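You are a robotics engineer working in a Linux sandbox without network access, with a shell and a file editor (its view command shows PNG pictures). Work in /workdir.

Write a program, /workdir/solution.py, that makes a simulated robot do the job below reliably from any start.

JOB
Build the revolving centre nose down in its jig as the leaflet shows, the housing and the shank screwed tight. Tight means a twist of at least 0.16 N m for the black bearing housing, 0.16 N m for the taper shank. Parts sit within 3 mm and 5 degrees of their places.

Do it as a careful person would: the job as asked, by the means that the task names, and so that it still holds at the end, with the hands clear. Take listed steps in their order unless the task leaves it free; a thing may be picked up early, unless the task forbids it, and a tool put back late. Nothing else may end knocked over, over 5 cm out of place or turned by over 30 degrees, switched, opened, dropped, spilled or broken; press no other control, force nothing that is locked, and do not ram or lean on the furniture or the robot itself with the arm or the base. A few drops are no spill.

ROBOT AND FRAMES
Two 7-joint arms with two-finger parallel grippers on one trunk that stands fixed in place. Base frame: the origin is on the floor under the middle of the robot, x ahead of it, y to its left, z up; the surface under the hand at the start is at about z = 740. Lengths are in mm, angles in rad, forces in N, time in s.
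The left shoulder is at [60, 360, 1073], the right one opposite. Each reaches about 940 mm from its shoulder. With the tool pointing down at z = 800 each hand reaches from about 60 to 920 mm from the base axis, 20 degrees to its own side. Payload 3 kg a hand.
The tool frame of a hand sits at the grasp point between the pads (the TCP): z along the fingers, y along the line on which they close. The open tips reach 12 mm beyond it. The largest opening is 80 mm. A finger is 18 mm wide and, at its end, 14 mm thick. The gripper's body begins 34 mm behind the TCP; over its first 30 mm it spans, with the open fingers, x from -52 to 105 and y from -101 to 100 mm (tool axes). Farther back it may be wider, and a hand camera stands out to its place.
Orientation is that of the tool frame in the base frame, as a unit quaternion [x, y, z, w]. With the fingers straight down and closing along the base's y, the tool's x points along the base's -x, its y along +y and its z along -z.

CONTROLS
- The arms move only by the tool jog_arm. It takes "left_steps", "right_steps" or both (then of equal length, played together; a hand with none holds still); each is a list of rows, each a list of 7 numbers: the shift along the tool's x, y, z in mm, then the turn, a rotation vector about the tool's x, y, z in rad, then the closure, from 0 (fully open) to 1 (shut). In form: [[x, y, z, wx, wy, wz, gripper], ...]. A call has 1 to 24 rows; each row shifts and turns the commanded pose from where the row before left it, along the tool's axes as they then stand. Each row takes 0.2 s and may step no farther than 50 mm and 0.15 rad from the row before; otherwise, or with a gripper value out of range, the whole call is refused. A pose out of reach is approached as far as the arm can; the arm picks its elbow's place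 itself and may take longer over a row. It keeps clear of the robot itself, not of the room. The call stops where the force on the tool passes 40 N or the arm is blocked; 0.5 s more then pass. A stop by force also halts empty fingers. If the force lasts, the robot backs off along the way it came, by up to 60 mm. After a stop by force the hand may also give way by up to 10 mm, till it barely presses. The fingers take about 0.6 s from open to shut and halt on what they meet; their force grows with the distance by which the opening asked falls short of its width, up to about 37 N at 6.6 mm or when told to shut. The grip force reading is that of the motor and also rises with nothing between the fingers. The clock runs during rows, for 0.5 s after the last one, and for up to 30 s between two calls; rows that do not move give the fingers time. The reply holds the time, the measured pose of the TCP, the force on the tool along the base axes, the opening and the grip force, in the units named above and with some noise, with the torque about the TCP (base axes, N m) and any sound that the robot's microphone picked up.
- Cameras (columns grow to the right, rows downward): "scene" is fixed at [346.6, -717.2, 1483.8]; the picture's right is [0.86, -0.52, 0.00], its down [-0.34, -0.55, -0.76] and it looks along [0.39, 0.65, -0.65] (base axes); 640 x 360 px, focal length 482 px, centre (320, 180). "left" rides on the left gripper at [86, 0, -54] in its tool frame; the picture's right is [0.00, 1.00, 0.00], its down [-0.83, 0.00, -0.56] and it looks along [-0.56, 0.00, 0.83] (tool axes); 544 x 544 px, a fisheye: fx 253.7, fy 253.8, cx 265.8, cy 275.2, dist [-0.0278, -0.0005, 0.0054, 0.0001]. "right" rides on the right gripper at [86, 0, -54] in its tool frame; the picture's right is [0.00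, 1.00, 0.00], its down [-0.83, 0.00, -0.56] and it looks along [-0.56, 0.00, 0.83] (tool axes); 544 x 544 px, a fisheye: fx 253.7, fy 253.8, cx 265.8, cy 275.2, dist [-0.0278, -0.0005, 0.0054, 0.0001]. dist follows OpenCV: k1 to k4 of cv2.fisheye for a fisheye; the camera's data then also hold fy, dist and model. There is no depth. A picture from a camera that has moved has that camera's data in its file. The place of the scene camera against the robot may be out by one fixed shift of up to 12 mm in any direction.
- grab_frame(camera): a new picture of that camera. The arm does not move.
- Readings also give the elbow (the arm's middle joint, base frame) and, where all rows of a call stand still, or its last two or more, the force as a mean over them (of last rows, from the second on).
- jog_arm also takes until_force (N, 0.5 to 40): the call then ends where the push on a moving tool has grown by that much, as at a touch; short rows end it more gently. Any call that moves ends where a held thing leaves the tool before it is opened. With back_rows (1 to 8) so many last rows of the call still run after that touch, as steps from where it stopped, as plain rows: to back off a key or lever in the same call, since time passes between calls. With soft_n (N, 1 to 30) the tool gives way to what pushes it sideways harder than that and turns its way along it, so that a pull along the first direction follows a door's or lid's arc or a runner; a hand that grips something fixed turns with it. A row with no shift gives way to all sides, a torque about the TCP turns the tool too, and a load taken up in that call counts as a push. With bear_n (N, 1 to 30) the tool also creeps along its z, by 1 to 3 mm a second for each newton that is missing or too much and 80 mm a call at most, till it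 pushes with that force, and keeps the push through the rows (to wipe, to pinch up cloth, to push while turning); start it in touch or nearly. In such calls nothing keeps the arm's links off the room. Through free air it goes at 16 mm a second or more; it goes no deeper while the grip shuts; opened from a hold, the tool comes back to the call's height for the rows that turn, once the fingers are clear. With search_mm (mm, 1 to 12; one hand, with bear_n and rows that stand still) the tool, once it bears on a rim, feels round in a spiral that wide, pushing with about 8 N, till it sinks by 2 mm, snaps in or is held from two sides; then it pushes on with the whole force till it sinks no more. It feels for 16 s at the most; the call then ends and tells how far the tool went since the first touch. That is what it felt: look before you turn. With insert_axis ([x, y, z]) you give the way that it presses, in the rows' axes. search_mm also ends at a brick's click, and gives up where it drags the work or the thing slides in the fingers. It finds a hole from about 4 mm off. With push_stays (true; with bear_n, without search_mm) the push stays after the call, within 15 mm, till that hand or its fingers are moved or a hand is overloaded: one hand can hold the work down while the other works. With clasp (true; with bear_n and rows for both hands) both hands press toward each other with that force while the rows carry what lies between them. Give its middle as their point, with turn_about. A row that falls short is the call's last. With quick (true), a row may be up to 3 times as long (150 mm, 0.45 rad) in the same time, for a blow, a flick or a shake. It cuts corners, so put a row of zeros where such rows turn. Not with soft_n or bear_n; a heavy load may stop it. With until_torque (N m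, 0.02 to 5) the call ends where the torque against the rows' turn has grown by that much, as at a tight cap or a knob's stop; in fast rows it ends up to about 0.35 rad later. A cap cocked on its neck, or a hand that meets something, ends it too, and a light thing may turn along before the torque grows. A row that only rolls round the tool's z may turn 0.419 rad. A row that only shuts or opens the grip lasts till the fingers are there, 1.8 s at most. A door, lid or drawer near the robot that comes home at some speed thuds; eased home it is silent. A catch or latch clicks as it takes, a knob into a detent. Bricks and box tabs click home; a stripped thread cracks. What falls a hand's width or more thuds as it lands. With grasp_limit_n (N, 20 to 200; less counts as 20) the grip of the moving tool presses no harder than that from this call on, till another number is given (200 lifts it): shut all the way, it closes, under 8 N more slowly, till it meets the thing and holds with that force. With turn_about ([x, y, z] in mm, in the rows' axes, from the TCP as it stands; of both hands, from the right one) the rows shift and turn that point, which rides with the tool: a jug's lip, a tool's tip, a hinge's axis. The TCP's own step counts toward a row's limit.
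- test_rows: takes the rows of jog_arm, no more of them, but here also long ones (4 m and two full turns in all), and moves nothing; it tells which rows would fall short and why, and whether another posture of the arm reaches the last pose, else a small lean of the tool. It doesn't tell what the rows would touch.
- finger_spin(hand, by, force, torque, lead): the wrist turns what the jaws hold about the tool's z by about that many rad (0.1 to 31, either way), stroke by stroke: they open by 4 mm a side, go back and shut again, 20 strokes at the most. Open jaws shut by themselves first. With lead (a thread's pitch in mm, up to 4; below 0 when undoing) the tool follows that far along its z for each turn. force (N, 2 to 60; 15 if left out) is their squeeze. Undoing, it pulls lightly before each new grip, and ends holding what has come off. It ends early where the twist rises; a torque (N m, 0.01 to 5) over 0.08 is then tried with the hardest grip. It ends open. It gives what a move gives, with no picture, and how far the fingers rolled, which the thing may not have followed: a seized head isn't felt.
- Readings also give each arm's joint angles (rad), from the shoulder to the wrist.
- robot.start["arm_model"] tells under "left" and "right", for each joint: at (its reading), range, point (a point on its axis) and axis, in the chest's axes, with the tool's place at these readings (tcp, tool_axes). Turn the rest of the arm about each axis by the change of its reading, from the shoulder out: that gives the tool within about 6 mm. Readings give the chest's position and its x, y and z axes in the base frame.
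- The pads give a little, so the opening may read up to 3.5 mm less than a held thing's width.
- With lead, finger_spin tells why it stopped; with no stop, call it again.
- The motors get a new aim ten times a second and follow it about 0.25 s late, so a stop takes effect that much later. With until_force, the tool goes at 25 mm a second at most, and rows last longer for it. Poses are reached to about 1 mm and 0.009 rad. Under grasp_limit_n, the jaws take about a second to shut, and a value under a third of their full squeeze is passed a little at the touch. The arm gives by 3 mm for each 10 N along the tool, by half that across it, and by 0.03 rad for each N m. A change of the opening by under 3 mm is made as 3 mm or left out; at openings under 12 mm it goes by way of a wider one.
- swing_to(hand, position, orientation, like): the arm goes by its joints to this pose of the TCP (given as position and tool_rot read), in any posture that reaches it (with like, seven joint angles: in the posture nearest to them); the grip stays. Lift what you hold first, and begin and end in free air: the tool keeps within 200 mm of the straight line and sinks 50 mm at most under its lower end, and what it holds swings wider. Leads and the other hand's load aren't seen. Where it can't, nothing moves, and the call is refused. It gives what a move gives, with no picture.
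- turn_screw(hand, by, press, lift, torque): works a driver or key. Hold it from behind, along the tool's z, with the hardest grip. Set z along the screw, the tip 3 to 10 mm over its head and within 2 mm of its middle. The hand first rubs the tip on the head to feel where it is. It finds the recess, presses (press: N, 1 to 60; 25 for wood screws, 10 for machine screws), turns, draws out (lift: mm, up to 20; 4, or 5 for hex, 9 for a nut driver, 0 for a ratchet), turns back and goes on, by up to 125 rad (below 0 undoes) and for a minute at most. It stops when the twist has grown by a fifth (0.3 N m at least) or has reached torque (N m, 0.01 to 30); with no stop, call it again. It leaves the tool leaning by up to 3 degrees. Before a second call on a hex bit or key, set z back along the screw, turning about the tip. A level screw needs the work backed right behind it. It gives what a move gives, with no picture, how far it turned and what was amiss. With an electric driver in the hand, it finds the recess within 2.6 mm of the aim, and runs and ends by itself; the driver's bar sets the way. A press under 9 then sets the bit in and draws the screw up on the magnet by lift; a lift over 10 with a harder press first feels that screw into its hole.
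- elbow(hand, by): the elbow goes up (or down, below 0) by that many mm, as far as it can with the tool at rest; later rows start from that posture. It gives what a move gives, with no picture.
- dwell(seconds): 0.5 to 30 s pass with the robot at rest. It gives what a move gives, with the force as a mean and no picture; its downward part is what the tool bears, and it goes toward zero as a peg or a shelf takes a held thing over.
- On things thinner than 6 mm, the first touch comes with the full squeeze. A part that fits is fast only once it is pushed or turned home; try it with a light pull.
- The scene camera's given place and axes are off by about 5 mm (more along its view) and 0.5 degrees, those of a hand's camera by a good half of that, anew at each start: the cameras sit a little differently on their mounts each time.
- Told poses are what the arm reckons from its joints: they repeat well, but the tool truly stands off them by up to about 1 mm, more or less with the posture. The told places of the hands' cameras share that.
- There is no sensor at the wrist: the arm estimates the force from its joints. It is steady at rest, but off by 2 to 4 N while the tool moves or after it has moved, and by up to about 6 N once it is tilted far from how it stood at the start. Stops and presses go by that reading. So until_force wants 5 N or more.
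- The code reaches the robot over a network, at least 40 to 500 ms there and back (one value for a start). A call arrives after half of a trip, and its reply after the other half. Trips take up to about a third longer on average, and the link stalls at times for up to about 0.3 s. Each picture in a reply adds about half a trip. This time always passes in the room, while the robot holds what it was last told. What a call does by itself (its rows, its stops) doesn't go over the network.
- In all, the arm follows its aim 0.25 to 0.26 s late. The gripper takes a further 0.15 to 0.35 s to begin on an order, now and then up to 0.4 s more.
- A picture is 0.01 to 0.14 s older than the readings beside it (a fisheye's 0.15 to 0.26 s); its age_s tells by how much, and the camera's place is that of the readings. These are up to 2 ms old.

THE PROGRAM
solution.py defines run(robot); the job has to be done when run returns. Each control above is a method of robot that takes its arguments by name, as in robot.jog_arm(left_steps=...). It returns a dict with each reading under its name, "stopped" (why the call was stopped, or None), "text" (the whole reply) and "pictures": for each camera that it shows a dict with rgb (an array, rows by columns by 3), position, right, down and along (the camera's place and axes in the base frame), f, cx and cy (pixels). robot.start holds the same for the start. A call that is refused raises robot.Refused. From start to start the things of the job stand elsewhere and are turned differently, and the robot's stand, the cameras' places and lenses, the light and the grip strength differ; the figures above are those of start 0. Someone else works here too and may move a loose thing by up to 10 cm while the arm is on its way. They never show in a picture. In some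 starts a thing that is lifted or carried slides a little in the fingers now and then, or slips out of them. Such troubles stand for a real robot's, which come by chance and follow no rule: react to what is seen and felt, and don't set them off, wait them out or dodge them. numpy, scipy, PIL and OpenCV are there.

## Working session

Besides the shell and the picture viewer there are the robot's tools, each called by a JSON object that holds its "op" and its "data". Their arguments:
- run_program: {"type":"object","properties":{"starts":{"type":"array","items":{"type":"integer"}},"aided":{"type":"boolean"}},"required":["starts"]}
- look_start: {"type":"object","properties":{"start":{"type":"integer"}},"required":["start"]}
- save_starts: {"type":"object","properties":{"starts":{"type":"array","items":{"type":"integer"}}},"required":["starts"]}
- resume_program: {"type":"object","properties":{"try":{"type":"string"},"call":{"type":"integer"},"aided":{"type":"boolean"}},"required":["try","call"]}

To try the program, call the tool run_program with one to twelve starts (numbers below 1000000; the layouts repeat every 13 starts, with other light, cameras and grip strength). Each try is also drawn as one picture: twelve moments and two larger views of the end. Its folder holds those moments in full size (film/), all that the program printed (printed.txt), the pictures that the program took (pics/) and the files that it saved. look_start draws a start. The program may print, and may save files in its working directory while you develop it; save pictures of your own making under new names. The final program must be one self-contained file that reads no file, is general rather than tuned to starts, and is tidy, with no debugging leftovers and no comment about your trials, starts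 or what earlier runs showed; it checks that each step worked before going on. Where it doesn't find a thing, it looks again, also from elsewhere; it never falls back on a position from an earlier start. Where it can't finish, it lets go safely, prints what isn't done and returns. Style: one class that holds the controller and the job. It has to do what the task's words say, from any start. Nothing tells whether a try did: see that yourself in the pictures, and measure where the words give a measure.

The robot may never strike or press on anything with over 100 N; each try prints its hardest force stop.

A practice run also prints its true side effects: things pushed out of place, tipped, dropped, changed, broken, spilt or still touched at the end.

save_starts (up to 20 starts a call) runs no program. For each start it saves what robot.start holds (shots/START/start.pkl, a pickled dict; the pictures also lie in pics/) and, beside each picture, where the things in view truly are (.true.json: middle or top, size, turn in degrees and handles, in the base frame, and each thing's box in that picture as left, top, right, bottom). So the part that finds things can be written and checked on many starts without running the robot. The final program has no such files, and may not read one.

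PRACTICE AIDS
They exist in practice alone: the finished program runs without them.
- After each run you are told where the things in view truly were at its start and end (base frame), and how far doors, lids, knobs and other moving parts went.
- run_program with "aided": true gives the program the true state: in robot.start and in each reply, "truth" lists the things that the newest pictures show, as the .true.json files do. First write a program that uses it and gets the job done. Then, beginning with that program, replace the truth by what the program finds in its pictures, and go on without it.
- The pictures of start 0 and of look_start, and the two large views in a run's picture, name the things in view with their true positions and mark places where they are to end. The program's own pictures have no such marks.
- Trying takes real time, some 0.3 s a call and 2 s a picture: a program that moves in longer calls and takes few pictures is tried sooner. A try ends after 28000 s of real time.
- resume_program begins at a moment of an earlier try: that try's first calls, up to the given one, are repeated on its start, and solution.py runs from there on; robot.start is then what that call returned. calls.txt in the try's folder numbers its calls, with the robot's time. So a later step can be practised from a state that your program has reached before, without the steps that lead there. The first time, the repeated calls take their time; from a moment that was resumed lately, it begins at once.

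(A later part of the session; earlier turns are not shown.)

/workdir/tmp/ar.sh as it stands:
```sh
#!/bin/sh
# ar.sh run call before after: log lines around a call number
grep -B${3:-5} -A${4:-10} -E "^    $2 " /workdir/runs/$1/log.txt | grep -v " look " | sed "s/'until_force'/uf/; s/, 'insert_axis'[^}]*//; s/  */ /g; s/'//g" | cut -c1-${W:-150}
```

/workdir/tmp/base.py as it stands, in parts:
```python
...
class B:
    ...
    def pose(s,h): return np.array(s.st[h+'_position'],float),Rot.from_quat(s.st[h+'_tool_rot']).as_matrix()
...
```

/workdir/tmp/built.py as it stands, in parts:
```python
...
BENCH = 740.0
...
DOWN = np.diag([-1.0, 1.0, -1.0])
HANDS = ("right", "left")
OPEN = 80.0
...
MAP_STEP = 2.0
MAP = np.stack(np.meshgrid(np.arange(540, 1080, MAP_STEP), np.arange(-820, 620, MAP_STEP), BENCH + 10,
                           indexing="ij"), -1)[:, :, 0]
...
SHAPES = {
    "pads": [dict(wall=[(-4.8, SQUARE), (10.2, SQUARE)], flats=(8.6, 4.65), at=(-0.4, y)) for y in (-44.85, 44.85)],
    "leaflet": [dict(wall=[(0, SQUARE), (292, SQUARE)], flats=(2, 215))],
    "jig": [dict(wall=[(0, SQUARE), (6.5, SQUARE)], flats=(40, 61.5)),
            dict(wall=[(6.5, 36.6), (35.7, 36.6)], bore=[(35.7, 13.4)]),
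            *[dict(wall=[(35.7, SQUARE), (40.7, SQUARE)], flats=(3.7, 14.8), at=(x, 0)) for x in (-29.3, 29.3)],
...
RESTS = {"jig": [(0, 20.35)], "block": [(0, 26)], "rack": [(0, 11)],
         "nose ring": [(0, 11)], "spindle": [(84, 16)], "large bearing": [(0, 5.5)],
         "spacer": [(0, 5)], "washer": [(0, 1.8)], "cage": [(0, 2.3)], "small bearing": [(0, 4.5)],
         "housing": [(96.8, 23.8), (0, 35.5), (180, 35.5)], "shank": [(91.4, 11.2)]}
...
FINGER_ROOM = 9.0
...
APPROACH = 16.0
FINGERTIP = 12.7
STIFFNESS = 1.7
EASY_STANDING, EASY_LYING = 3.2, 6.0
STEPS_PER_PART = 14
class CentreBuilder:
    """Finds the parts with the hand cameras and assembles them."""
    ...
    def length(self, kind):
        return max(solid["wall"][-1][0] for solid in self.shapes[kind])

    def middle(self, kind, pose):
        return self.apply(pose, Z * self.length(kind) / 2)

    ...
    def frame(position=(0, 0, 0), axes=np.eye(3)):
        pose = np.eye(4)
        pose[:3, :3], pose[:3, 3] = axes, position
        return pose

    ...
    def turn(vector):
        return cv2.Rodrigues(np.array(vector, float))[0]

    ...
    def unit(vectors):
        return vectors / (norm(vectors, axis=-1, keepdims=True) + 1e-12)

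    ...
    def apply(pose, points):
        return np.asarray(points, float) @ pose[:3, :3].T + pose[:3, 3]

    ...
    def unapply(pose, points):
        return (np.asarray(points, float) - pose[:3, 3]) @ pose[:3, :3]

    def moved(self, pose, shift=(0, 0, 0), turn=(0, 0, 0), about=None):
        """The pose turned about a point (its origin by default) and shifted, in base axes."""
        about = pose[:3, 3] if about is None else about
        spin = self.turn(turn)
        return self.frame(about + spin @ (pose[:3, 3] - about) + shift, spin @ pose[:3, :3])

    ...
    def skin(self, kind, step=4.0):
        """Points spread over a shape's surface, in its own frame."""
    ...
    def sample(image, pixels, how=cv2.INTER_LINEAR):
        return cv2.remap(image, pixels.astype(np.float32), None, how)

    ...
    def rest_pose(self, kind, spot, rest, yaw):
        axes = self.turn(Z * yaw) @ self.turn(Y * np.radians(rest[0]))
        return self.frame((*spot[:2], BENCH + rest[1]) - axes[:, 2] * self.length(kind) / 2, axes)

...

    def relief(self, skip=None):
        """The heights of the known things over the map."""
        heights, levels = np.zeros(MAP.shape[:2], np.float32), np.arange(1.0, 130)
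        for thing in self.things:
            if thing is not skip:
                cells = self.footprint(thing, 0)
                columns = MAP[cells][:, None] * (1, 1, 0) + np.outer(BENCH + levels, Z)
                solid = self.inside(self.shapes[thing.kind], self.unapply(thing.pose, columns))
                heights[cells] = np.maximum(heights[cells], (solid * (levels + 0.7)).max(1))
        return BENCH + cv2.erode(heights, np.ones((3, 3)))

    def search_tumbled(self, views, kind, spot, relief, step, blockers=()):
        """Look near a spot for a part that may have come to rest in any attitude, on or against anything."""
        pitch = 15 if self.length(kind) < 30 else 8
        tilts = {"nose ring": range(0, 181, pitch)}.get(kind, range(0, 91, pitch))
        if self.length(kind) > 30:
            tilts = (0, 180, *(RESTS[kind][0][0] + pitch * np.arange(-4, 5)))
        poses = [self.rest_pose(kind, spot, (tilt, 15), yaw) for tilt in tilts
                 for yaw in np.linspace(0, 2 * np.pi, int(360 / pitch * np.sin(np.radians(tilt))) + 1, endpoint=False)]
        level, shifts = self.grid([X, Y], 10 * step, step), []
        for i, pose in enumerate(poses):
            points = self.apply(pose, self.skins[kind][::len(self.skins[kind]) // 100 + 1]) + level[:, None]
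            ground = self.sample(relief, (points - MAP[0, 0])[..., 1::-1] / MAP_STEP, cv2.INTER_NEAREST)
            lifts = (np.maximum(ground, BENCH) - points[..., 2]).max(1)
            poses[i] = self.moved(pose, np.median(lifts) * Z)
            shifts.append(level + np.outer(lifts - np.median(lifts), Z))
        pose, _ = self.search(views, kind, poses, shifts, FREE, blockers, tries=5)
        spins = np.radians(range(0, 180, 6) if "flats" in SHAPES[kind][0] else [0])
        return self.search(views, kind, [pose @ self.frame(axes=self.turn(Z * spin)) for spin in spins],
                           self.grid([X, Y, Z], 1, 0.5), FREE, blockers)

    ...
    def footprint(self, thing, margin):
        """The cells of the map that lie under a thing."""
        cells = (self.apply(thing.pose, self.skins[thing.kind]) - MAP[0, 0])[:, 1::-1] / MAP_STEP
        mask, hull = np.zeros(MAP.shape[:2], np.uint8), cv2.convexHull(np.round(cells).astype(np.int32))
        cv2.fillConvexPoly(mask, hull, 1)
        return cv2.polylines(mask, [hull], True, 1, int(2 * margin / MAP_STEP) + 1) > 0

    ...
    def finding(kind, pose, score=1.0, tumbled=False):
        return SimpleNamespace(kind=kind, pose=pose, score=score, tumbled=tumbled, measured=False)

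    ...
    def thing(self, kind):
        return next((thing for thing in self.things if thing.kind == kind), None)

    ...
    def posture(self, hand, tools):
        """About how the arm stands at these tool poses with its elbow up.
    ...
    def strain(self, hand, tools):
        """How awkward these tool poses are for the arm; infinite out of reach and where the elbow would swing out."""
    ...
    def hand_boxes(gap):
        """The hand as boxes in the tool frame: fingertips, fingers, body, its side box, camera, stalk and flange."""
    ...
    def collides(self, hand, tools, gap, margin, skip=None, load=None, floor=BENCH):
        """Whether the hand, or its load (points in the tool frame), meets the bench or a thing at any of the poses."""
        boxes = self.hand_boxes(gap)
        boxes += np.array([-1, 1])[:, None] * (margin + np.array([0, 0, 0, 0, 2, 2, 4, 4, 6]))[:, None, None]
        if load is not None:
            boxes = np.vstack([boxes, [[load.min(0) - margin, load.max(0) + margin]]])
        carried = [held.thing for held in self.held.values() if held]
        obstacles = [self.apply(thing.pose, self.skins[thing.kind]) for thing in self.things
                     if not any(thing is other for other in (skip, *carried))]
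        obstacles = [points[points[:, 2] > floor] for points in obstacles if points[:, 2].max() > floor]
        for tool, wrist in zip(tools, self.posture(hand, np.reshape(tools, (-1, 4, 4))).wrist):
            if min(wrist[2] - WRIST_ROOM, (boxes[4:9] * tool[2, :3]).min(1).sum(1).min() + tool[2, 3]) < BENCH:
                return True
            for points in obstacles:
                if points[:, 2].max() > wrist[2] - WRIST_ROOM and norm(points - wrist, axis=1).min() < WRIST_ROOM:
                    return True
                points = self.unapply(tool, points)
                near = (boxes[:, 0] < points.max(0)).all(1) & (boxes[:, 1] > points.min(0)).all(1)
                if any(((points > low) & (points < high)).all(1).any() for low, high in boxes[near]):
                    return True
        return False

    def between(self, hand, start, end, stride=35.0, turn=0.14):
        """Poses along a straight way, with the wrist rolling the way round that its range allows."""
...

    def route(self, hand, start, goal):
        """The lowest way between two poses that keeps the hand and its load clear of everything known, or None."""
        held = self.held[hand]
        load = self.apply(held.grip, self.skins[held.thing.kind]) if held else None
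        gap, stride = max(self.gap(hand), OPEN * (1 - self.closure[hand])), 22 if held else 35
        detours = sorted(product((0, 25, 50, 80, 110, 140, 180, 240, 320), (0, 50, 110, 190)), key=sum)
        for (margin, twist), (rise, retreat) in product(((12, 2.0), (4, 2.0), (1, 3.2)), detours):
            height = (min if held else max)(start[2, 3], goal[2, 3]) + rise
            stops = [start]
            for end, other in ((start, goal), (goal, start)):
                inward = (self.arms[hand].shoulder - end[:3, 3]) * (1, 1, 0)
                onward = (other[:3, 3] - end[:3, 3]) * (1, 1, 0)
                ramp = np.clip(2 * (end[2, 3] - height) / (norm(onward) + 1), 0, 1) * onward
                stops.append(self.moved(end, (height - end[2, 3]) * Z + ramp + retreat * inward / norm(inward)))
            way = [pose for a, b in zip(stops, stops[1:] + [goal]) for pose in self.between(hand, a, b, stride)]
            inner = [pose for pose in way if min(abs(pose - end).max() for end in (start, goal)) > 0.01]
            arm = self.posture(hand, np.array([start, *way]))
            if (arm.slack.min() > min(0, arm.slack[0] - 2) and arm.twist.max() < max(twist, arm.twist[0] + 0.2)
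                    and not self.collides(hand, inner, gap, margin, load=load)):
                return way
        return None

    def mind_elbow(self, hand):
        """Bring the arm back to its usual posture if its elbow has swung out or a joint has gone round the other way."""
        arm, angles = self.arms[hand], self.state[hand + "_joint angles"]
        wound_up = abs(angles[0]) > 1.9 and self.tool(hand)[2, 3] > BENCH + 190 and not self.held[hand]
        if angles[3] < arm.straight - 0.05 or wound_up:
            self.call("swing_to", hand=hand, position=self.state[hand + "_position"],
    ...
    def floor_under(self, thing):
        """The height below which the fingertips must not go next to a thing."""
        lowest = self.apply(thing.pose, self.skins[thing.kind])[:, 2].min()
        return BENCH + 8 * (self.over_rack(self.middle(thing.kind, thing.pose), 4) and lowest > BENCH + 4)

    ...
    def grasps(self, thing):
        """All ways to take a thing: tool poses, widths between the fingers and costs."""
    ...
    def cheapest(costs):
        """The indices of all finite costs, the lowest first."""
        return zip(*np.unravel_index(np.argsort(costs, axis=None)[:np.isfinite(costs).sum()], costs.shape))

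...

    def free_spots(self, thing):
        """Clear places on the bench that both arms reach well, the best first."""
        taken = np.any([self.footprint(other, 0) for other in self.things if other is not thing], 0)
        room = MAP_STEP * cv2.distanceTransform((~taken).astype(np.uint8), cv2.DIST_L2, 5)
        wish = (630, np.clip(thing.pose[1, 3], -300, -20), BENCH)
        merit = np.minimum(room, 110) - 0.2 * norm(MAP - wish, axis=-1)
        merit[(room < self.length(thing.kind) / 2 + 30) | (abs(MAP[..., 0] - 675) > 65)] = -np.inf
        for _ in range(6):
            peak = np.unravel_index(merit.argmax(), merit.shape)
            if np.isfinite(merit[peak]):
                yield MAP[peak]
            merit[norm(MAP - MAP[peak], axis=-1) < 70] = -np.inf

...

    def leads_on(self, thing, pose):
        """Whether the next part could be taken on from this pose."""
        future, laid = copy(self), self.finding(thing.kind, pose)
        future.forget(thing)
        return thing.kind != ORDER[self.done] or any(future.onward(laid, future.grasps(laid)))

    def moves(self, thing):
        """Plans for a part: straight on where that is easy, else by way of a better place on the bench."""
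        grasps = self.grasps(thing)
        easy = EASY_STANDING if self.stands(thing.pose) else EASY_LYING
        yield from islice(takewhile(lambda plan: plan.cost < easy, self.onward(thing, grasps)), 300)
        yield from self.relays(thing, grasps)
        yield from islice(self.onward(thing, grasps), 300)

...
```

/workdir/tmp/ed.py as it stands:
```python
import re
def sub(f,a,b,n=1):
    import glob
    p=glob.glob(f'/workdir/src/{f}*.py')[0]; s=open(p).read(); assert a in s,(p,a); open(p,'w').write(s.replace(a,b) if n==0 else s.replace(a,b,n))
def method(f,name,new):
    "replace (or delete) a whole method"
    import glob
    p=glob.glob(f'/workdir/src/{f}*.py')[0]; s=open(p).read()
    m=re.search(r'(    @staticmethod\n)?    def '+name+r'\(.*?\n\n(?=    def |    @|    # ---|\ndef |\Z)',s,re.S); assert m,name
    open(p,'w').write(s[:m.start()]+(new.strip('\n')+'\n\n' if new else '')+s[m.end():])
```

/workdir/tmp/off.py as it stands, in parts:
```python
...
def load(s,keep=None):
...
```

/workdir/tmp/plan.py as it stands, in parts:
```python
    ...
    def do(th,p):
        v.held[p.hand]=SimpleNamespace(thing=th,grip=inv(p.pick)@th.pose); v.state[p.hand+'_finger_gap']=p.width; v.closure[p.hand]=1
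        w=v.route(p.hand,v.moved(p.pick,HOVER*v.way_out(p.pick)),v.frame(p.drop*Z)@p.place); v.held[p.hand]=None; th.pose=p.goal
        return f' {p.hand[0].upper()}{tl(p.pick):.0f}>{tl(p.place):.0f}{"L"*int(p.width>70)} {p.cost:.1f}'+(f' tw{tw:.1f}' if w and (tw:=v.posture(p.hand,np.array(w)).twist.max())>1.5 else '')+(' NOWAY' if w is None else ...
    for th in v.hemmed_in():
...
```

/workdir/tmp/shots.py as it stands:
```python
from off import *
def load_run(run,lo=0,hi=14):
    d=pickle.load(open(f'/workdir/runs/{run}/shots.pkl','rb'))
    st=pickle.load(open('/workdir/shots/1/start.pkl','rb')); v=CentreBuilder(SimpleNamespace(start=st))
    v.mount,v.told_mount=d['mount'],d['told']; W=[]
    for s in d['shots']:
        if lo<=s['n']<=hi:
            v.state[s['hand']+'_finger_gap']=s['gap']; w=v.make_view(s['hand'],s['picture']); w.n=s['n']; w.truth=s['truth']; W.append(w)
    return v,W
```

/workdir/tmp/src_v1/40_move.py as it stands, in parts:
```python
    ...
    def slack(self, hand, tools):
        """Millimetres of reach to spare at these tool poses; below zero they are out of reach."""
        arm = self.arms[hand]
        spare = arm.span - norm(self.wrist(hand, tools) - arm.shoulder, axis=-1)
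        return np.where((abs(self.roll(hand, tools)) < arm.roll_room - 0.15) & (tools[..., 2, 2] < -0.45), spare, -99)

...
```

{"op": "run_program", "data": {"starts": [8,9,11,15,18,19,20,25], "aided": true}}

```text
start 8: the program ran to its end; ended at 1265 s after 456 calls; force stops 0; side effects: none; picture: runs/019_start8/film.png
truly, at the start (base frame, mm): bronze nose ring middle [675.0, -81.0, 751.0], turned -76.0 degrees; pointed spindle middle [640.0, 27.0, 756.0], turned -93.0 degrees; large ball bearing middle [676.0, 167.0, 745.0], turned 40.0 degrees; bronze spacer middle [630.0, 234.0, 745.0], turned 96.0 degrees; black thrust washer middle [805.0, 290.0, 762.0], turned -90.0 degrees; ball cage middle [805.0, 220.0, 762.0], turned -90.0 degrees; black thrust washer middle [805.0, 150.0, 762.0], turned -90.0 degrees; small ball bearing middle [915.0, 349.0, 744.0], turned 127.0 degrees; black bearing housing middle [882.0, -336.0, 764.0], turned 22.0 degrees; taper shank middle [644.0, -212.0, 751.0], turned -83.0 degrees
truly, at the end (base frame, mm): bronze nose ring middle [770.0, -10.0, 787.0], turned -92.0 degrees; black bearing housing middle [770.0, -10.0, 826.0], turned -81.0 degrees; taper shank middle [770.0, -10.0, 894.0], turned -60.0 degrees
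[55 d1] TEST DROP spindle at [769. -12. 916.]
[60 d1] the spindle is not in its place
[155 d4] TEST DROP washer at [802. 270. 895.]
[155 d4] the washer has slipped out of the fingers
[243 d7] TEST DROP small bearing at [907. 331. 909.]
[243 d7] the small bearing has slipped out of the fingers
[299 d8] TEST DROP housing at [ 683. -363.  847.]
[299 d8] the housing has slipped out of the fingers
[382 d9] TEST DROP shank at [ 632. -169.  782.]
[382 d9] the shank has slipped out of the fingers
the centre is built; the housing and the shank are tight
done 10 calls 456 real 1928s

start 9: the program ran to its end; ended at 1476 s after 562 calls; force stops 0; side effects: centre housing on the floor; picture: runs/019_start9/film.png
truly, at the start (base frame, mm): bronze nose ring middle [633.0, 77.0, 751.0], turned -28.0 degrees; pointed spindle middle [876.0, -353.0, 756.0], turned -153.0 degrees; large ball bearing middle [837.0, -55.0, 745.0], turned -65.0 degrees; bronze spacer middle [714.0, 359.0, 745.0], turned 121.0 degrees; black thrust washer middle [805.0, 290.0, 762.0], turned -90.0 degrees; ball cage middle [803.0, 219.0, 762.0], turned -88.0 degrees; black thrust washer middle [805.0, 150.0, 762.0], turned -90.0 degrees; small ball bearing middle [633.0, -64.0, 744.0], turned 117.0 degrees; black bearing housing middle [791.0, -140.0, 764.0], turned 89.0 degrees; taper shank middle [602.0, -241.0, 751.0], turned 46.0 degrees
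truly, at the end (base frame, mm): bronze nose ring middle [770.0, -10.0, 787.0], turned -89.0 degrees; pointed spindle middle [770.0, -10.0, 799.0], turned 144.0 degrees; large ball bearing middle [770.0, -10.0, 807.0], turned -108.0 degrees; bronze spacer middle [770.0, -10.0, 818.0], turned -7.0 degrees; black thrust washer middle [770.0, -10.0, 834.0], turned -97.0 degrees; ball cage middle [770.0, -10.0, 829.0], turned -90.0 degrees; black thrust washer middle [770.0, -10.0, 825.0], turned -90.0 degrees; small ball bearing middle [770.0, -10.0, 840.0], turned 125.0 degrees; taper shank middle [602.0, -241.0, 751.0], turned 46.0 degrees
[44 d0] the nose ring did not come up with the hand
[100 d1] TEST DROP spindle at [ 812. -153.  916.]
[100 d1] the spindle has slipped out of the fingers
[194 d3] TEST DROP spacer at [738. 186. 878.]
[194 d3] the spacer has slipped out of the fingers
[338 d8] TEST DROP housing at [613. -86. 810.]
[338 d8] the housing has slipped out of the fingers
[384 d8] the housing has slipped out of the fingers
[470 d8] not found: housing
[558 d8] not found: housing
not fitted: housing, shank
done 8 calls 562 real 2444s

start 11: the program ran to its end; ended at 1350 s after 423 calls; force stops 0; side effects: none; picture: runs/019_start11/film.png
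truly, at the start (base frame, mm): bronze nose ring middle [629.0, -171.0, 751.0], turned 68.0 degrees; pointed spindle middle [653.0, -543.0, 756.0], turned 107.0 degrees; large ball bearing middle [728.0, 153.0, 745.0], turned -9.0 degrees; bronze spacer middle [589.0, 49.0, 745.0], turned -94.0 degrees; black thrust washer middle [805.0, 190.0, 762.0], turned -90.0 degrees; ball cage middle [804.0, 144.0, 750.0], turned -92.0 degrees; black thrust washer middle [805.0, 50.0, 762.0], turned -90.0 degrees; small ball bearing middle [873.0, 82.0, 744.0], turned 55.0 degrees; black bearing housing middle [891.0, -293.0, 764.0], turned 81.0 degrees; taper shank middle [585.0, -370.0, 751.0], turned -104.0 degrees
truly, at the end (base frame, mm): bronze nose ring middle [770.0, -110.0, 787.0], turned 89.0 degrees; pointed spindle middle [770.0, -110.0, 799.0], turned -166.0 degrees; large ball bearing middle [770.0, -110.0, 807.0], turned -77.0 degrees; bronze spacer middle [770.0, -110.0, 818.0], turned 106.0 degrees; black thrust washer middle [770.0, -110.0, 834.0], turned -65.0 degrees; ball cage middle [770.0, -110.0, 829.0], turned -173.0 degrees; black thrust washer middle [770.0, -110.0, 825.0], turned -120.0 degrees; small ball bearing middle [770.0, -110.0, 840.0], turned 55.0 degrees; black bearing housing middle [770.0, -110.0, 826.0], turned -83.0 degrees; taper shank middle [770.0, -110.0, 894.0], turned -78.0 degrees
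[45 d1] the spindle is not where it was seen
[129 d3] TEST DROP spacer at [ 770. -110.  878.]
[134 d3] the spacer is not in its place
[186 d4] TEST DROP washer at [781. -24. 895.]
[186 d4] the washer has slipped out of the fingers
[298 d8] TEST DROP housing at [ 630. -213.  795.]
[298 d8] the housing has slipped out of the fingers
the centre is built; the housing and the shank are tight
done 10 calls 423 real 1918s

start 15: the program ran to its end; ended at 911 s after 333 calls; force stops 0; side effects: none; picture: runs/019_start15/film.png
truly, at the start (base frame, mm): bronze nose ring middle [848.0, 385.0, 751.0], turned -170.0 degrees; pointed spindle middle [644.0, -8.0, 756.0], turned 74.0 degrees; large ball bearing middle [717.0, 394.0, 745.0], turned 30.0 degrees; bronze spacer middle [747.0, 119.0, 745.0], turned -85.0 degrees; black thrust washer middle [805.0, 290.0, 762.0], turned -90.0 degrees; ball cage middle [800.0, 199.0, 756.0], turned -84.0 degrees; black thrust washer middle [805.0, 150.0, 762.0], turned -90.0 degrees; small ball bearing middle [864.0, 241.0, 744.0], turned 98.0 degrees; black bearing housing middle [645.0, -138.0, 764.0], turned -108.0 degrees; taper shank middle [856.0, -126.0, 751.0], turned 111.0 degrees
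truly, at the end (base frame, mm): bronze nose ring middle [904.0, 61.0, 751.0], turned 108.0 degrees; pointed spindle middle [644.0, -8.0, 756.0], turned 74.0 degrees; large ball bearing middle [717.0, 394.0, 745.0], turned 30.0 degrees; bronze spacer middle [747.0, 119.0, 745.0], turned -85.0 degrees; black thrust washer middle [805.0, 290.0, 762.0], turned -90.0 degrees; ball cage middle [800.0, 199.0, 756.0], turned -84.0 degrees; black thrust washer middle [805.0, 150.0, 762.0], turned -90.0 degrees; small ball bearing middle [864.0, 241.0, 744.0], turned 98.0 degrees; black bearing housing middle [645.0, -138.0, 764.0], turned -108.0 degrees; taper shank middle [856.0, -126.0, 751.0], turned 111.0 degrees
[24 d0] the nose ring is not where it was seen
[57 d0] TEST DROP nose ring at [822. 142. 855.]
[57 d0] the nose ring has slipped out of the fingers
[86 d0] the nose ring has slipped out of the fingers
[107 d0] there is no way to take the nose ring
[131 d0] there is no way to take the nose ring
[153 d0] there is no way to take the nose ring
[173 d0] there is no way to take the nose ring
[197 d0] there is no way to take the nose ring
[219 d0] there is no way to take the nose ring
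[239 d0] there is no way to take the nose ring
[263 d0] there is no way to take the nose ring
[285 d0] there is no way to take the nose ring
[305 d0] there is no way to take the nose ring
[329 d0] there is no way to take the nose ring
not fitted: nose ring, spindle, large bearing, spacer, washer, cage, washer, small bearing, housing, shank
done 0 calls 333 real 1114s

start 18: the program ran to its end; ended at 1915 s after 665 calls; force stops 1, the hardest at 54 N; side effects: none; picture: runs/019_start18/film.png
truly, at the start (base frame, mm): bronze nose ring middle [625.0, -64.0, 751.0], turned 101.0 degrees; pointed spindle middle [829.0, -251.0, 756.0], turned 127.0 degrees; large ball bearing middle [639.0, 39.0, 745.0], turned 12.0 degrees; bronze spacer middle [666.0, -240.0, 745.0], turned -23.0 degrees; black thrust washer middle [805.0, 140.0, 762.0], turned -90.0 degrees; ball cage middle [809.0, 89.0, 757.0], turned -93.0 degrees; black thrust washer middle [805.0, 0.0, 762.0], turned -90.0 degrees; small ball bearing middle [790.0, 235.0, 744.0], turned -151.0 degrees; black bearing housing middle [873.0, -19.0, 764.0], turned -43.0 degrees; taper shank middle [656.0, -417.0, 751.0], turned 70.0 degrees
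truly, at the end (base frame, mm): bronze nose ring middle [770.0, -160.0, 787.0], turned 89.0 degrees; pointed spindle middle [770.0, -160.0, 799.0], turned 162.0 degrees; large ball bearing middle [770.0, -160.0, 807.0], turned -9.0 degrees; bronze spacer middle [770.0, -160.0, 818.0], turned -26.0 degrees; black thrust washer middle [770.0, -160.0, 825.0], turned -137.0 degrees; ball cage middle [770.0, -160.0, 829.0], turned 156.0 degrees; black thrust washer middle [770.0, -160.0, 834.0], turned -158.0 degrees; small ball bearing middle [770.0, -160.0, 840.0], turned 155.0 degrees; black bearing housing middle [770.0, -160.0, 826.0], turned -174.0 degrees; taper shank middle [770.0, -160.0, 894.0], turned -92.0 degrees
[30 d0] TEST DROP nose ring at [ 770. -160.  818.]
[89 d2] the large bearing is not where it was seen
[139 d3] TEST DROP spacer at [ 752. -173.  877.]
[144 d3] the spacer is not in its place
[255 d7] TEST DROP small bearing at [ 772. -118.  911.]
[255 d7] the small bearing has slipped out of the fingers
[285 d7] there is no way to take the small bearing
[318 d7] there is no way to take the small bearing
[349 d7] there is no way to take the small bearing
[377 d7] there is no way to take the small bearing
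[409 d7] there is no way to take the small bearing
[440 d7] there is no way to take the small bearing
[513 d8] TEST DROP housing at [ 576. -174.  832.]
[513 d8] the housing has slipped out of the fingers
the centre is built; the housing and the shank are tight
done 10 calls 665 real 2757s

start 19: the program ran to its end; ended at 1447 s after 574 calls; force stops 1, the hardest at 40 N; side effects: none; picture: runs/019_start19/film.png
truly, at the start (base frame, mm): bronze nose ring middle [615.0, 76.0, 751.0], turned 88.0 degrees; pointed spindle middle [707.0, -249.0, 756.0], turned 62.0 degrees; large ball bearing middle [731.0, 103.0, 745.0], turned 2.0 degrees; bronze spacer middle [881.0, -145.0, 745.0], turned 103.0 degrees; black thrust washer middle [805.0, 140.0, 762.0], turned -90.0 degrees; ball cage middle [805.0, 50.0, 757.0], turned -84.0 degrees; black thrust washer middle [805.0, 0.0, 762.0], turned -90.0 degrees; small ball bearing middle [637.0, -115.0, 744.0], turned -28.0 degrees; black bearing housing middle [595.0, -223.0, 764.0], turned -108.0 degrees; taper shank middle [810.0, -308.0, 751.0], turned 117.0 degrees
truly, at the end (base frame, mm): bronze nose ring middle [770.0, -160.0, 787.0], turned 89.0 degrees; black bearing housing middle [770.0, -160.0, 826.0], turned -61.0 degrees; taper shank middle [770.0, -160.0, 894.0], turned -95.0 degrees
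[28 d0] the nose ring did not come up with the hand
[82 d1] the spindle did not come up with the hand
[116 d1] TEST DROP spindle at [ 770. -161.  883.]
[197 d5] TEST DROP cage at [ 766. -157.  872.]
[204 d5] the cage is not in its place
[250 d6] TEST DROP washer at [ 772. -161.  875.]
[255 d6] the washer is not in its place
[280 d6] there is no way to take the washer
[303 d6] there is no way to take the washer
[328 d6] the washer did not come up with the hand
[377 d7] TEST DROP small bearing at [ 693. -133.  878.]
[377 d7] the small bearing has slipped out of the fingers
[491 d9] TEST DROP shank at [ 716. -434.  851.]
[491 d9] the shank has slipped out of the fingers
the centre is built; the housing and the shank are tight
done 10 calls 574 real 1860s

start 20: the program ran to its end; ended at 1690 s after 678 calls; force stops 0; side effects: none; picture: runs/019_start20/film.png
truly, at the start (base frame, mm): bronze nose ring middle [847.0, -253.0, 751.0], turned 152.0 degrees; pointed spindle middle [688.0, -231.0, 756.0], turned -26.0 degrees; large ball bearing middle [709.0, 206.0, 745.0], turned 147.0 degrees; bronze spacer middle [865.0, 94.0, 745.0], turned -145.0 degrees; black thrust washer middle [805.0, 140.0, 762.0], turned -90.0 degrees; ball cage middle [809.0, 94.0, 750.0], turned -90.0 degrees; black thrust washer middle [805.0, 0.0, 762.0], turned -90.0 degrees; small ball bearing middle [654.0, -108.0, 744.0], turned 177.0 degrees; black bearing housing middle [673.0, -341.0, 764.0], turned 114.0 degrees; taper shank middle [854.0, -574.0, 751.0], turned -10.0 degrees
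truly, at the end (base frame, mm): 
[30 d0] TEST DROP nose ring at [ 821. -222.  827.]
[30 d0] the nose ring has slipped out of the fingers
[85 d1] TEST DROP spindle at [ 762. -166.  918.]
[90 d1] the spindle is not in its place
[142 d2] the large bearing has slipped out of the fingers
[170 d2] the large bearing has slipped out of the fingers
[203 d2] TEST DROP large bearing at [762. 117. 805.]
[203 d2] the large bearing has slipped out of the fingers
[256 d3] TEST DROP spacer at [ 785. -122.  914.]
[256 d3] the spacer has slipped out of the fingers
[343 d5] TEST DROP cage at [790. -35. 918.]
[343 d5] the cage has slipped out of the fingers
[369 d5] there is no way to take the cage
[397 d5] there is no way to take the cage
[419 d5] there is no way to take the cage
[445 d5] there is no way to take the cage
[473 d5] there is no way to take the cage
[495 d5] there is no way to take the cage
[521 d5] there is no way to take the cage
[549 d5] there is no way to take the cage
[571 d5] there is no way to take the cage
[597 d5] there is no way to take the cage
[625 d5] there is no way to take the cage
[647 d5] there is no way to take the cage
[673 d5] there is no way to take the cage
not fitted: cage, washer, small bearing, housing, shank
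done 5 calls 678 real 1851s

start 25: the program ran to its end; ended at 2148 s after 839 calls; force stops 0; side effects: centre race on the floor; picture: runs/019_start25/film.png
truly, at the start (base frame, mm): bronze nose ring middle [635.0, 145.0, 751.0], turned 71.0 degrees; pointed spindle middle [635.0, -337.0, 756.0], turned 120.0 degrees; large ball bearing middle [710.0, -70.0, 745.0], turned 113.0 degrees; bronze spacer middle [748.0, 127.0, 745.0], turned -136.0 degrees; black thrust washer middle [805.0, 90.0, 762.0], turned -90.0 degrees; ball cage middle [805.0, 20.0, 762.0], turned -90.0 degrees; black thrust washer middle [805.0, -50.0, 762.0], turned -90.0 degrees; small ball bearing middle [828.0, -130.0, 744.0], turned -100.0 degrees; black bearing housing middle [936.0, -214.0, 764.0], turned 122.0 degrees; taper shank middle [802.0, -344.0, 751.0], turned 16.0 degrees
truly, at the end (base frame, mm): bronze nose ring middle [770.0, -211.0, 787.0], turned 89.0 degrees; pointed spindle middle [770.0, -210.0, 799.0], turned 168.0 degrees; large ball bearing middle [771.0, -210.0, 807.0], turned 151.0 degrees; bronze spacer middle [771.0, -211.0, 818.0], turned -84.0 degrees; black thrust washer middle [770.0, -211.0, 825.0], turned -171.0 degrees; ball cage middle [770.0, -210.0, 829.0], turned -150.0 degrees; small ball bearing middle [828.0, -130.0, 744.0], turned -100.0 degrees; black bearing housing middle [658.0, -62.0, 764.0], turned -12.0 degrees; taper shank middle [802.0, -344.0, 751.0], turned 16.0 degrees
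[30 d0] TEST DROP housing at [ 675. -207.  864.]
[30 d0] the housing has slipped out of the fingers
[82 d2] the fingers met something on their way to the large bearing
[113 d2] TEST DROP large bearing at [720. -89. 878.]
[113 d2] the large bearing has slipped out of the fingers
[161 d3] TEST DROP spacer at [761. -42. 910.]
[161 d3] the spacer has slipped out of the fingers
[209 d4] TEST DROP washer at [ 771. -211.  874.]
[214 d4] the washer is not in its place
[323 d6] the washer is not where it was seen
[356 d6] the washer is not where it was seen
[397 d6] the washer is not where it was seen
[432 d6] the washer is not where it was seen
[461 d6] the washer is not where it was seen
[529 d6] the washer is not where it was seen
[557 d6] the washer is not where it was seen
[622 d6] the washer is not where it was seen
[655 d6] the washer is not where it was seen
[692 d6] the washer is not where it was seen
[729 d6] there is no way to take the washer
[763 d6] the washer is not where it was seen
[799 d6] the washer is not where it was seen
[834 d6] the washer is not where it was seen
not fitted: washer, small bearing, housing, shank
done 6 calls 839 real 2500s
```

```bash
cd /workdir; for x in "15 107" "18 285" "18 440" "19 280" "20 369" "20 397"; do set -- $x; echo "== $x"; tmp/ar.sh 019_start$1 $2 0 12 | grep -E "fit|plan|refused" | tail -4 | sed 's/ d \[[^]]*\]//'; done; grep -h "STOP" runs/019_start18/log.txt | grep -v -E "TOUCH|torque|twist" | sed 's/  */ /g' | cut -c1-200
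```

```text
== 15 107
 fit#14 nose ring [904.64 60.72 750.69] tilt 0.0 score 0.69 true [904.0, 61.0, 751.0] tilt 0 yaw 108.0
 fit#15 nose ring [904.66 60.76 750.56] tilt 0.4 score 0.68 true [904.0, 61.0, 751.0] tilt 0 yaw 108.0
 fit#16 nose ring [904.69 60.76 750.53] tilt 0.6 score 0.70 true [904.0, 61.0, 751.0] tilt 0 yaw 108.0
 fit#17 nose ring [904.57 60.74 750.64] tilt 0.4 score 0.69 true [904.0, 61.0, 751.0] tilt 0 yaw 108.0
== 18 285
== 18 440
== 19 280
 fit#39 washer [797.2 -39.18 741.92] tilt 0.0 score 0.60 true [796.0, -41.0, 746.0] tilt 161 yaw 115.0
 fit#40 washer [795.08 -39.6 745.85] tilt 18.9 score 0.81 true [796.0, -41.0, 746.0] tilt 161 yaw 115.0
 fit#41 washer [795.14 -39.6 745.8 ] tilt 19.8 score 0.80 true [796.0, -41.0, 746.0] tilt 161 yaw 115.0
 fit#42 washer [795.59 -39.64 743.95] tilt 5.1 score 0.67 true [796.0, -41.0, 746.0] tilt 161 yaw 115.0
== 20 369
 fit#55 cage [ 890.05 -135.38 742.17] tilt 0.0 score 0.92 true [809.0, 94.0, 750.0] tilt 0 yaw -90.0
 fit#56 cage [ 890. -135.49 741.53] tilt 1.3 score 0.92 true [809.0, 94.0, 750.0] tilt 0 yaw -90.0
 fit#57 cage [ 889.93 -135.47 741.46] tilt 0.7 score 0.92 true [809.0, 94.0, 750.0] tilt 0 yaw -90.0
 fit#58 cage [ 889.95 -135.47 741.45] tilt 0.2 score 0.92 true [809.0, 94.0, 750.0] tilt 0 yaw -90.0
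== 20 397
 fit#65 cage [ 889.78 -135.12 742.26] tilt 0.0 score 0.89 true [809.0, 94.0, 750.0] tilt 0 yaw -90.0
 fit#66 cage [ 889.73 -135.14 742.01] tilt 0.9 score 0.89 true [809.0, 94.0, 750.0] tilt 0 yaw -90.0
 fit#67 cage [ 889.73 -135.14 741.99] tilt 0.9 score 0.89 true [809.0, 94.0, 750.0] tilt 0 yaw -90.0
 fit#68 cage [ 889.73 -135.14 742. ] tilt 0.9 score 0.89 true [809.0, 94.0, 750.0] tilt 0 yaw -90.0
 43 R 10 {'until_force': 37} t128 [773.1, -159.2, 810.7] 2d F [-1.5, 0.9, 0.5] gap 26.1 0.1 STOP row 10: the force on the tool passed its limit at 54 N (the readings are from after the stop) 
```

```bash
cd /workdir; python3 - <<'E'
import pickle,cv2,numpy as np
ims=[]
for r,n in ((15,107),(18,285),(19,280),(20,369),(25,323),(25,397)):
    d=pickle.load(open(f'runs/019_start{r}/shots.pkl','rb')); s=[s for s in d['shots'] if s['n']<=n][-1]
    im=cv2.resize(np.ascontiguousarray(np.asarray(s['picture']['rgb'])[150:450,116:416,::-1]),(400,400),interpolation=cv2.INTER_CUBIC); cv2.putText(im,f'{r} {n}',(3,14),0,.5,(0,255,255),1); ims.append(im); del d
cv2.imwrite('tmp/a.png',np.vstack([np.hstack(ims[:3]),np.hstack(ims[3:])]))
E
```

```text
(no output)
```

View /workdir/tmp/a.png

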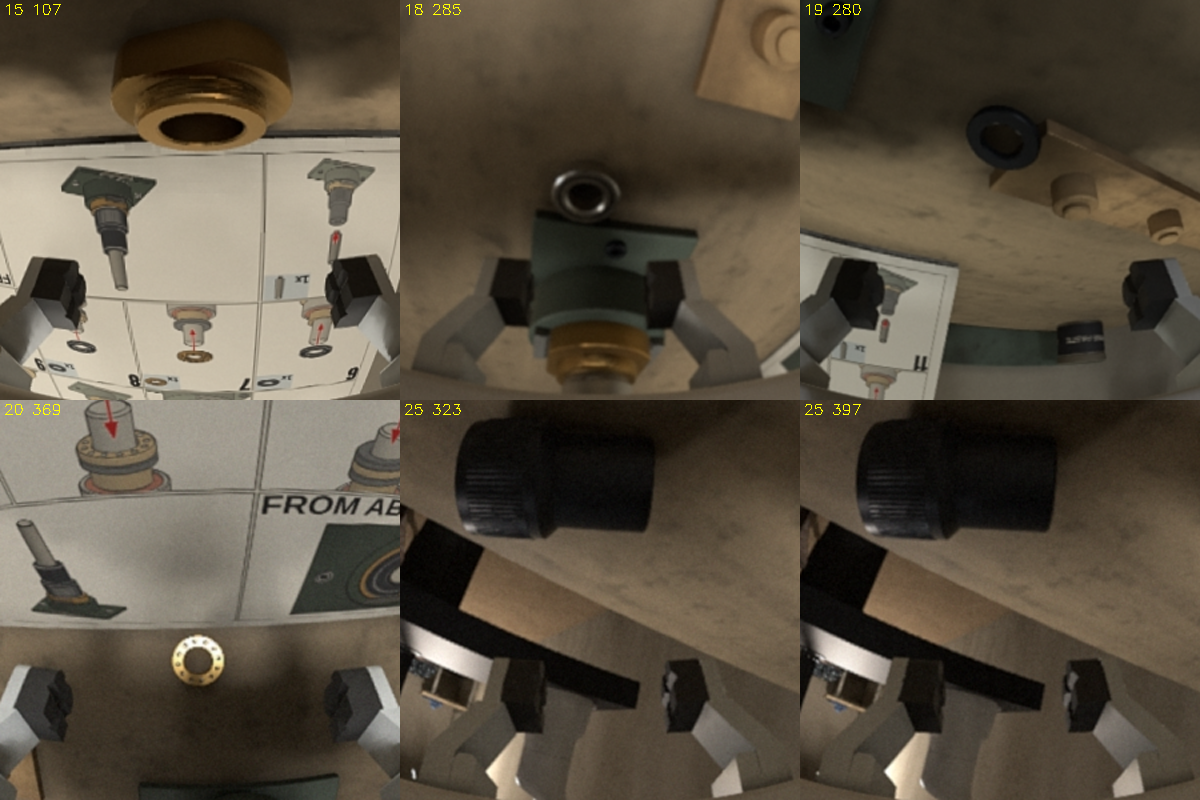

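```bash
cd /workdir/tmp; cat > cases.py <<'E'
from shots import *
import os
def case(run,after,kind,spot,rest,yaw=0,spin=0):
    n=min(int(re.findall(r'state(\d+)',f)[0]) for f in glob.glob(f'/workdir/runs/{run}/state*.pkl') if int(re.findall(r'state(\d+)',f)[0])>=after)
    d=pickle.load(open(f'/workdir/runs/{run}/state{n}.pkl','rb'))
    st=pickle.load(open('/workdir/shots/1/start.pkl','rb')); v=CentreBuilder(SimpleNamespace(start=st))
    v.things=d['things']; v.shapes={**d['shapes'],**SHAPES}; v.skins={k:v.skin(k) for k in v.shapes}; v.done=d['done']
    th=v.finding(kind,v.rest_pose(kind,spot,rest,np.radians(yaw))@v.frame(axes=v.turn(Z*np.radians(spin))),tumbled=True); v.things.append(th)
    return v,th
CASES=[('019_start15',107,'nose ring',(904.6,60.7),(0,11),18),('019_start18',285,'small bearing',(782,-84),(0,4.5)),
       ('019_start19',280,'washer',(795.1,-39.6),(19,5.8),-100),('019_start20',369,'cage',(890,-135.4),(0,2.3))]
E
cat > why2.py <<'E'
from cases import *
for c in CASES:
    v,th=case(*c); g=v.grasps(th); L=v.thing('leaflet')
    print(c[0],len(g.tools),'leaflet depth',v.unapply(L.pose,v.middle(th.kind,th.pose))[0].round())
    obs={f'{t.kind}{i}':v.apply(t.pose,v.skins[t.kind]) for i,t in enumerate(v.things) if t is not th}
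    obs={k:p[(norm(p-th.pose[:3,3],axis=1)<320)&(p[:,2]>v.floor_under(th)+.3)] for k,p in obs.items()}; obs={k:p for k,p in obs.items() if len(p)}
    R=[]
    for T,w in zip(g.tools,g.widths):
        st=[float(v.strain(h,T)) for h in HANDS]
        if min(st)==np.inf: continue
        B=v.hand_boxes(w+FINGER_ROOM); best=(99,)
        for k,p in obs.items():
            q=v.unapply(T,p)[:,None]; dd=np.maximum(B[:,0]-q,q-B[:,1]).max(-1).min(0); best=min(best,(round(dd.min(),1),k,int(dd.argmin())))
        hb=((B[4:9]*T[2,:3]).min(1).sum(1)+T[2,3]-BENCH); best=min(best,(round(hb.min(),1),'bench',int(hb.argmin())+4))
        R.append((*best,round(np.degrees(np.arcsin(T[2,0]))),round(np.degrees(np.arctan2(T[1,0],T[0,0]))),np.round(st,1).tolist(),w))
    for r in sorted(R,reverse=True)[:4]: print('  ',*r)
E
grep -E "fit#" ../runs/019_start18/log.txt | grep "small bearing" | sed -n 4p | cut -c1-160; OMP_NUM_THREADS=1 python3 why2.py
```

```text
  fit#41 small bearing [753.14 -83.13 744.48] d [ 0.63 -0.42 -0.02] tilt 0.0 score 0.53 true [752.0, -82.0, 744.0] tilt 180 yaw 22.0
019_start15 1200 leaflet depth -31.0
019_start18 1800 leaflet depth -165.0
   0.5 work4 5 5 90 [0.9, inf] 28
   -0.7 jig1 1 0 100 [0.5, inf] 28
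   -0.7 jig1 1 0 100 [0.5, inf] 28
   -1.0 work4 6 20 -80 [1.1, inf] 28
019_start19 286 leaflet depth -145.0
   4.1 rack3 1 31 -93 [inf, 2.0] 28
   3.7 rack3 1 36 -93 [inf, 2.0] 28
   2.8 rack3 5 41 -93 [inf, 2.1] 28
   2.3 rack3 1 29 69 [1.3, inf] 28
019_start20 900 leaflet depth -22.0
   3.0 leaflet0 6 30 10 [1.4, inf] 28
   2.2 leaflet0 6 30 20 [1.5, inf] 28
   1.2 work4 8 30 0 [1.3, inf] 28
   -0.6 leaflet0 6 25 20 [1.7, inf] 28
```

```bash
cd /workdir/tmp; cat > e7.py <<'E'
from ed import *
method('40','route','''
    def route(self, hand, start, goal):
        """The lowest way between two poses that keeps the hand and its load clear of everything known, or None.

        A load is carried at the height of the lower end and rises only near the higher one.
        """
        held = self.held[hand]
        load = self.apply(held.grip, self.skins[held.thing.kind]) if held else None
        gap, stride = max(self.gap(hand), OPEN * (1 - self.closure[hand])), 22 if held else 35
        straight = np.array([start, *self.between(hand, start, goal, stride)])
        inward = self.unit(self.arms[hand].shoulder[:2] - straight[:, :2, 3])
        ramps = np.maximum(*(end[2, 3] - np.maximum(norm((straight - end)[:, :2, 3], axis=1) - 45, 0)
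                             for end in (start, goal)))
        detours = sorted(product((0, 15, 30, 50, 80, 110, 140, 180, 240, 320), (0, 20, 50, 110, 190)),
                         key=lambda detour: detour[0] + (3 if held else 1) * detour[1])
        for (margin, twist), (rise, retreat) in product(((11, 2.0), (4, 2.0), (1, 3.2)), detours):
            stops = straight.copy()
            stops[:, 2, 3] = np.maximum(ramps, (min if held else max)(start[2, 3], goal[2, 3]) + rise)
            stops[:, :2, 3] += retreat * inward
            way = [*self.between(hand, start, stops[0], stride), *stops[1:], *self.between(hand, stops[-1], goal, stride)]
            way = [pose for pose in way if min(abs(pose - end).max() for end in (start, goal)) > 0.001]
            arm = self.posture(hand, np.array([start, *way, goal]))
            if (arm.slack.min() > min(0, arm.slack[0] - 2) and arm.twist.max() < max(twist, arm.twist[0] + 0.2)
                    and not self.collides(hand, way, gap, margin, load=load)):
                return [*way, goal]
        return None
''')
sub('40','''        if load is not None:
            boxes = np.vstack''','''        if load is not None:
            if any(self.apply(tool, load)[:, 2].min() < BENCH + margin for tool in tools):
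                return True
            boxes = np.vstack''')
sub('50','''    def free_spots(self, thing):
        """Clear places on the bench that both arms reach well, the best first."""
        taken = np.any([self.footprint(other, 0) for other in self.things if other is not thing], 0)
        room = MAP_STEP * cv2.distanceTransform((~taken).astype(np.uint8), cv2.DIST_L2, 5)
        wish = (630, np.clip(thing.pose[1, 3], -300, -20), BENCH)
''','''    def room_map(self, thing):
        """How far each cell of the map is from all other things."""
        taken = np.any([self.footprint(other, 0) for other in self.things if other is not thing], 0)
        return MAP_STEP * cv2.distanceTransform((~taken).astype(np.uint8), cv2.DIST_L2, 5)

    def free_spots(self, thing):
        """Clear places on the bench that both arms reach well, the best first."""
        room, wish = self.room_map(thing), (630, np.clip(thing.pose[1, 3], -300, -20), BENCH)
''')
sub('50','''    def leads_on(self''','''    def drags(self, thing):
        """Ways to draw a ring out of a tight spot by a corner of the shut fingers in its bore: hand, pose and shift."""
        middle, relief = self.middle(thing.kind, thing.pose), self.relief(thing)
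        angles = list(product(range(0, 360, 15), (-45, -30, -18, 18, 30, 45), (-40, -20, 20, 40)))
        mouth = middle + abs(thing.pose[2, 2]) * self.length(thing.kind) / 2 * Z
        tools = np.array([self.frame(mouth + axes @ (np.sign(axes[2]) * FINGER_CORNER), axes)
                          for axes in Rotation.from_euler("ZYX", angles, degrees=True).as_matrix() @ DOWN])
        shifts = np.array([60 * self.turn(Z * angle) @ X for angle in np.radians(range(0, 360, 15))])
        merits = np.minimum(self.read_map(self.room_map(thing), middle + shifts[None])[0], 80)
        merits -= 0.4 * abs(middle[0] + shifts[:, 0] - 700)
        rim = self.apply(thing.pose, self.skins[thing.kind] * (0.8, 0.8, 1))
        for shift in shifts[np.argsort(-merits)[:10]]:
            stages = np.outer(np.linspace(0, 1, 7), shift)
            ground = self.read_map(relief, rim + stages[:, None]).max(1)
            if ground.max() < ground[0] + 1:
                costs = np.array([self.strain(hand, tools) + self.strain(hand, self.frame(shift) @ tools) for hand in HANDS])
                for h, i in self.cheapest(costs):
                    way = [self.moved(tools[i], stage) for stage in (*stages, 25 * Z)]
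                    if not self.collides(HANDS[h], way, 0, 1.5, thing, floor=mouth[2]):
                        yield HANDS[h], tools[i], shift

    def leads_on(self''')
sub('30','''            ground = self.sample(relief, (points - MAP[0, 0])[..., 1::-1] / MAP_STEP, cv2.INTER_NEAREST)
            lifts = (np.maximum(ground, BENCH) - points[..., 2]).max(1)
''','''            lifts = (np.maximum(self.read_map(relief, points), BENCH) - points[..., 2]).max(1)
''')
sub('30','''    def relief(self''','''    def read_map(self, values, points):
        return self.sample(values, (points - MAP[0, 0])[..., 1::-1] / MAP_STEP, cv2.INTER_NEAREST)

    def relief(self''')
sub('00','''FINGERTIP = 12.7
''','''FINGERTIP = 12.7
FINGER_CORNER = (8.0, 12.0, 12.0)
''')
E
python3 e7.py; cat > why3.py <<'E'
from cases import *
CASES[1]=('019_start18',285,'small bearing',(753,-83),(0,4.5))
for c in CASES:
    v,th=case(*c); t=time.time(); p=next(v.moves(th),None); t1=time.time(); d=next(v.drags(th),None)
    print(c[0],'plan',bool(p),f'{t1-t:.0f}s {time.time()-t1:.0f}s',d and (d[0],d[1][2,:3],d[2].round()),end=' ')
    if d: th.pose=v.rest_pose(th.kind,v.middle(th.kind,th.pose)+d[2],RESTS[th.kind][0],0); print(bool(next(v.moves(th),None)))
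E
python3 - <<'E'
s=open('plan.py').read()
s=s.replace("v.held[p.hand]=None; th.pose=p.goal","g=v.held[p.hand].grip; v.held[p.hand]=None; th.pose=p.goal; M=np.array([v.apply(T@g,v.skins[th.kind]).min(0) for T in w or [p.pick]])")
s=s.replace("{p.cost:.1f}'+","{p.cost:.1f} n{len(M)} h{M[:,2].mean()-740:.0f}'+(f' x{M[:,0].min():.0f}' if M[:,0].min()<600 else '')+")
open('plan.py','w').write(s)
E
export OMP_NUM_THREADS=1; python3 why3.py & python3 plan.py 1 2 5 6 9 12 > p1.txt; wait; cat p1.txt
```

```text
019_start15 plan False 1s 0s None 019_start18 plan True 1s 0s ('right', array([ 0.31, -0.33, -0.89]), array([-42.,  42.,   0.])) True
019_start19 plan True 0s 0s ('right', array([-0.31, -0.33, -0.89]), array([-60.,   0.,   0.])) True
019_start20 plan False 1s 1s None 1 12s |nos R0>0 0.2 n11 h60 x564|spi R45>-40 3.6 n28 h100|lar R0>0 0.2 n12 h77|spa R0>0 0.6 n8 h98|was L20>20 1.7 n18 h91|cag L20>20 1.7 n14 h94|was L20>20 1.7 n11 h98|sma L30>30 2.7 n23 h141|hou R17>-8L 3.7 n23 h113 x582 R52>-45 3.7 n17 h31 x582 R0>0 0.1 n9 h91|sha R41>-50 3.8 n30 h101 R0>0 0.5 n17 h84
2 7s |nos L-10>-10 1.3 n21 h59|spi R-1>-1 0.4 n18 h44 x594 R44>-40 3.0 n15 h57|lar L0>0 0.8 n19 h63|spa L0>0 0.8 n7 h102|was L0>0 0.9 n8 h95|cag L1>30 1.2 n35 h130|was L0>0 0.8 n14 h82|sma L15>15 1.4 n17 h100|hou R52>-45 4.2 n30 h34 x580 tw1.7 R0>0 0.4 n11 h88 x583|sha R12>2 1.4 n10 h31 R46>-45 3.6 n20 h69 R0>0 0.8 n17 h84
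5 11s |nos R0>0 0.1 n10 h60 x597|spi R-8>-2 1.1 n16 h71 x592 R44>-40 3.0 n14 h55|lar R0>0 0.1 n12 h76|spa R0>0 0.1 n7 h102|was L30>30 2.4 n16 h83|cag L5>30 2.0 n17 h85|was R15>15 1.4 n10 h103|sma L30>30 2.3 n22 h84|hou L-28>-32 4.0 n32 h58 x600 R52>-45 3.7 n17 h31 x600 R0>0 0.1 n9 h87|sha R8>2 0.8 n6 h34 R46>-45 3.6 n20 h69 R0>0 0.5 n17 h84
6 8s |nos R0>0 0.2 n15 h60 x592|spi R35>-50 3.5 n26 h121|lar R15>15 1.3 n13 h73|spa R20>20 2.3 n15 h133|was L30>30 2.4 n16 h83|cag L-10>-30 2.6 n12 h84|was R15>15 1.4 n10 h98|sma R0>0 0.1 n10 h95|hou R52>-45 4.1 n28 h33 x553 tw1.6 R0>0 0.1 n10 h92 x578|sha R1>1 0.2 n8 h32 R46>-45 3.5 n21 h69 R0>0 0.5 n17 h84
9 11s  early larg R15>15 2.1 n13 h54|nos R0>0 0.5 n10 h60|spi R39>-45 3.2 n21 h94|lar R0>0 0.4 n9 h91|spa L0>0 0.6 n18 h65|was L0>0 0.8 n8 h96|cag L-14>15 1.1 n23 h79|was L0>0 0.7 n14 h82|sma R0>0 0.3 n8 h95|hou R2>2 0.2 n9 h32 x588 R52>-45 3.7 n17 h32 x588 R0>0 0.4 n11 h88 x579|sha R41>-50 3.5 n21 h70 x572 R0>0 0.8 n17 h84
12 12s |nos R0>0 0.2 n20 h60|spi R44>-40 3.0 n17 h60 x573|lar R0>0 0.1 n8 h94|spa R20>20 1.8 n16 h67|was R30>30 2.5 n15 h81|cag R20>20 1.7 n14 h93|was R10>10 1.1 n9 h98|sma R-5>-5 1.1 n8 h101|hou R-33>-7L 3.5 n25 h116 x593 R52>-45 3.7 n16 h29 x594 R0>0 0.1 n11 h89 x575|sha R1>1 0.2 n16 h92 R46>-45 3.6 n23 h94 R0>0 0.4 n17 h84
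```

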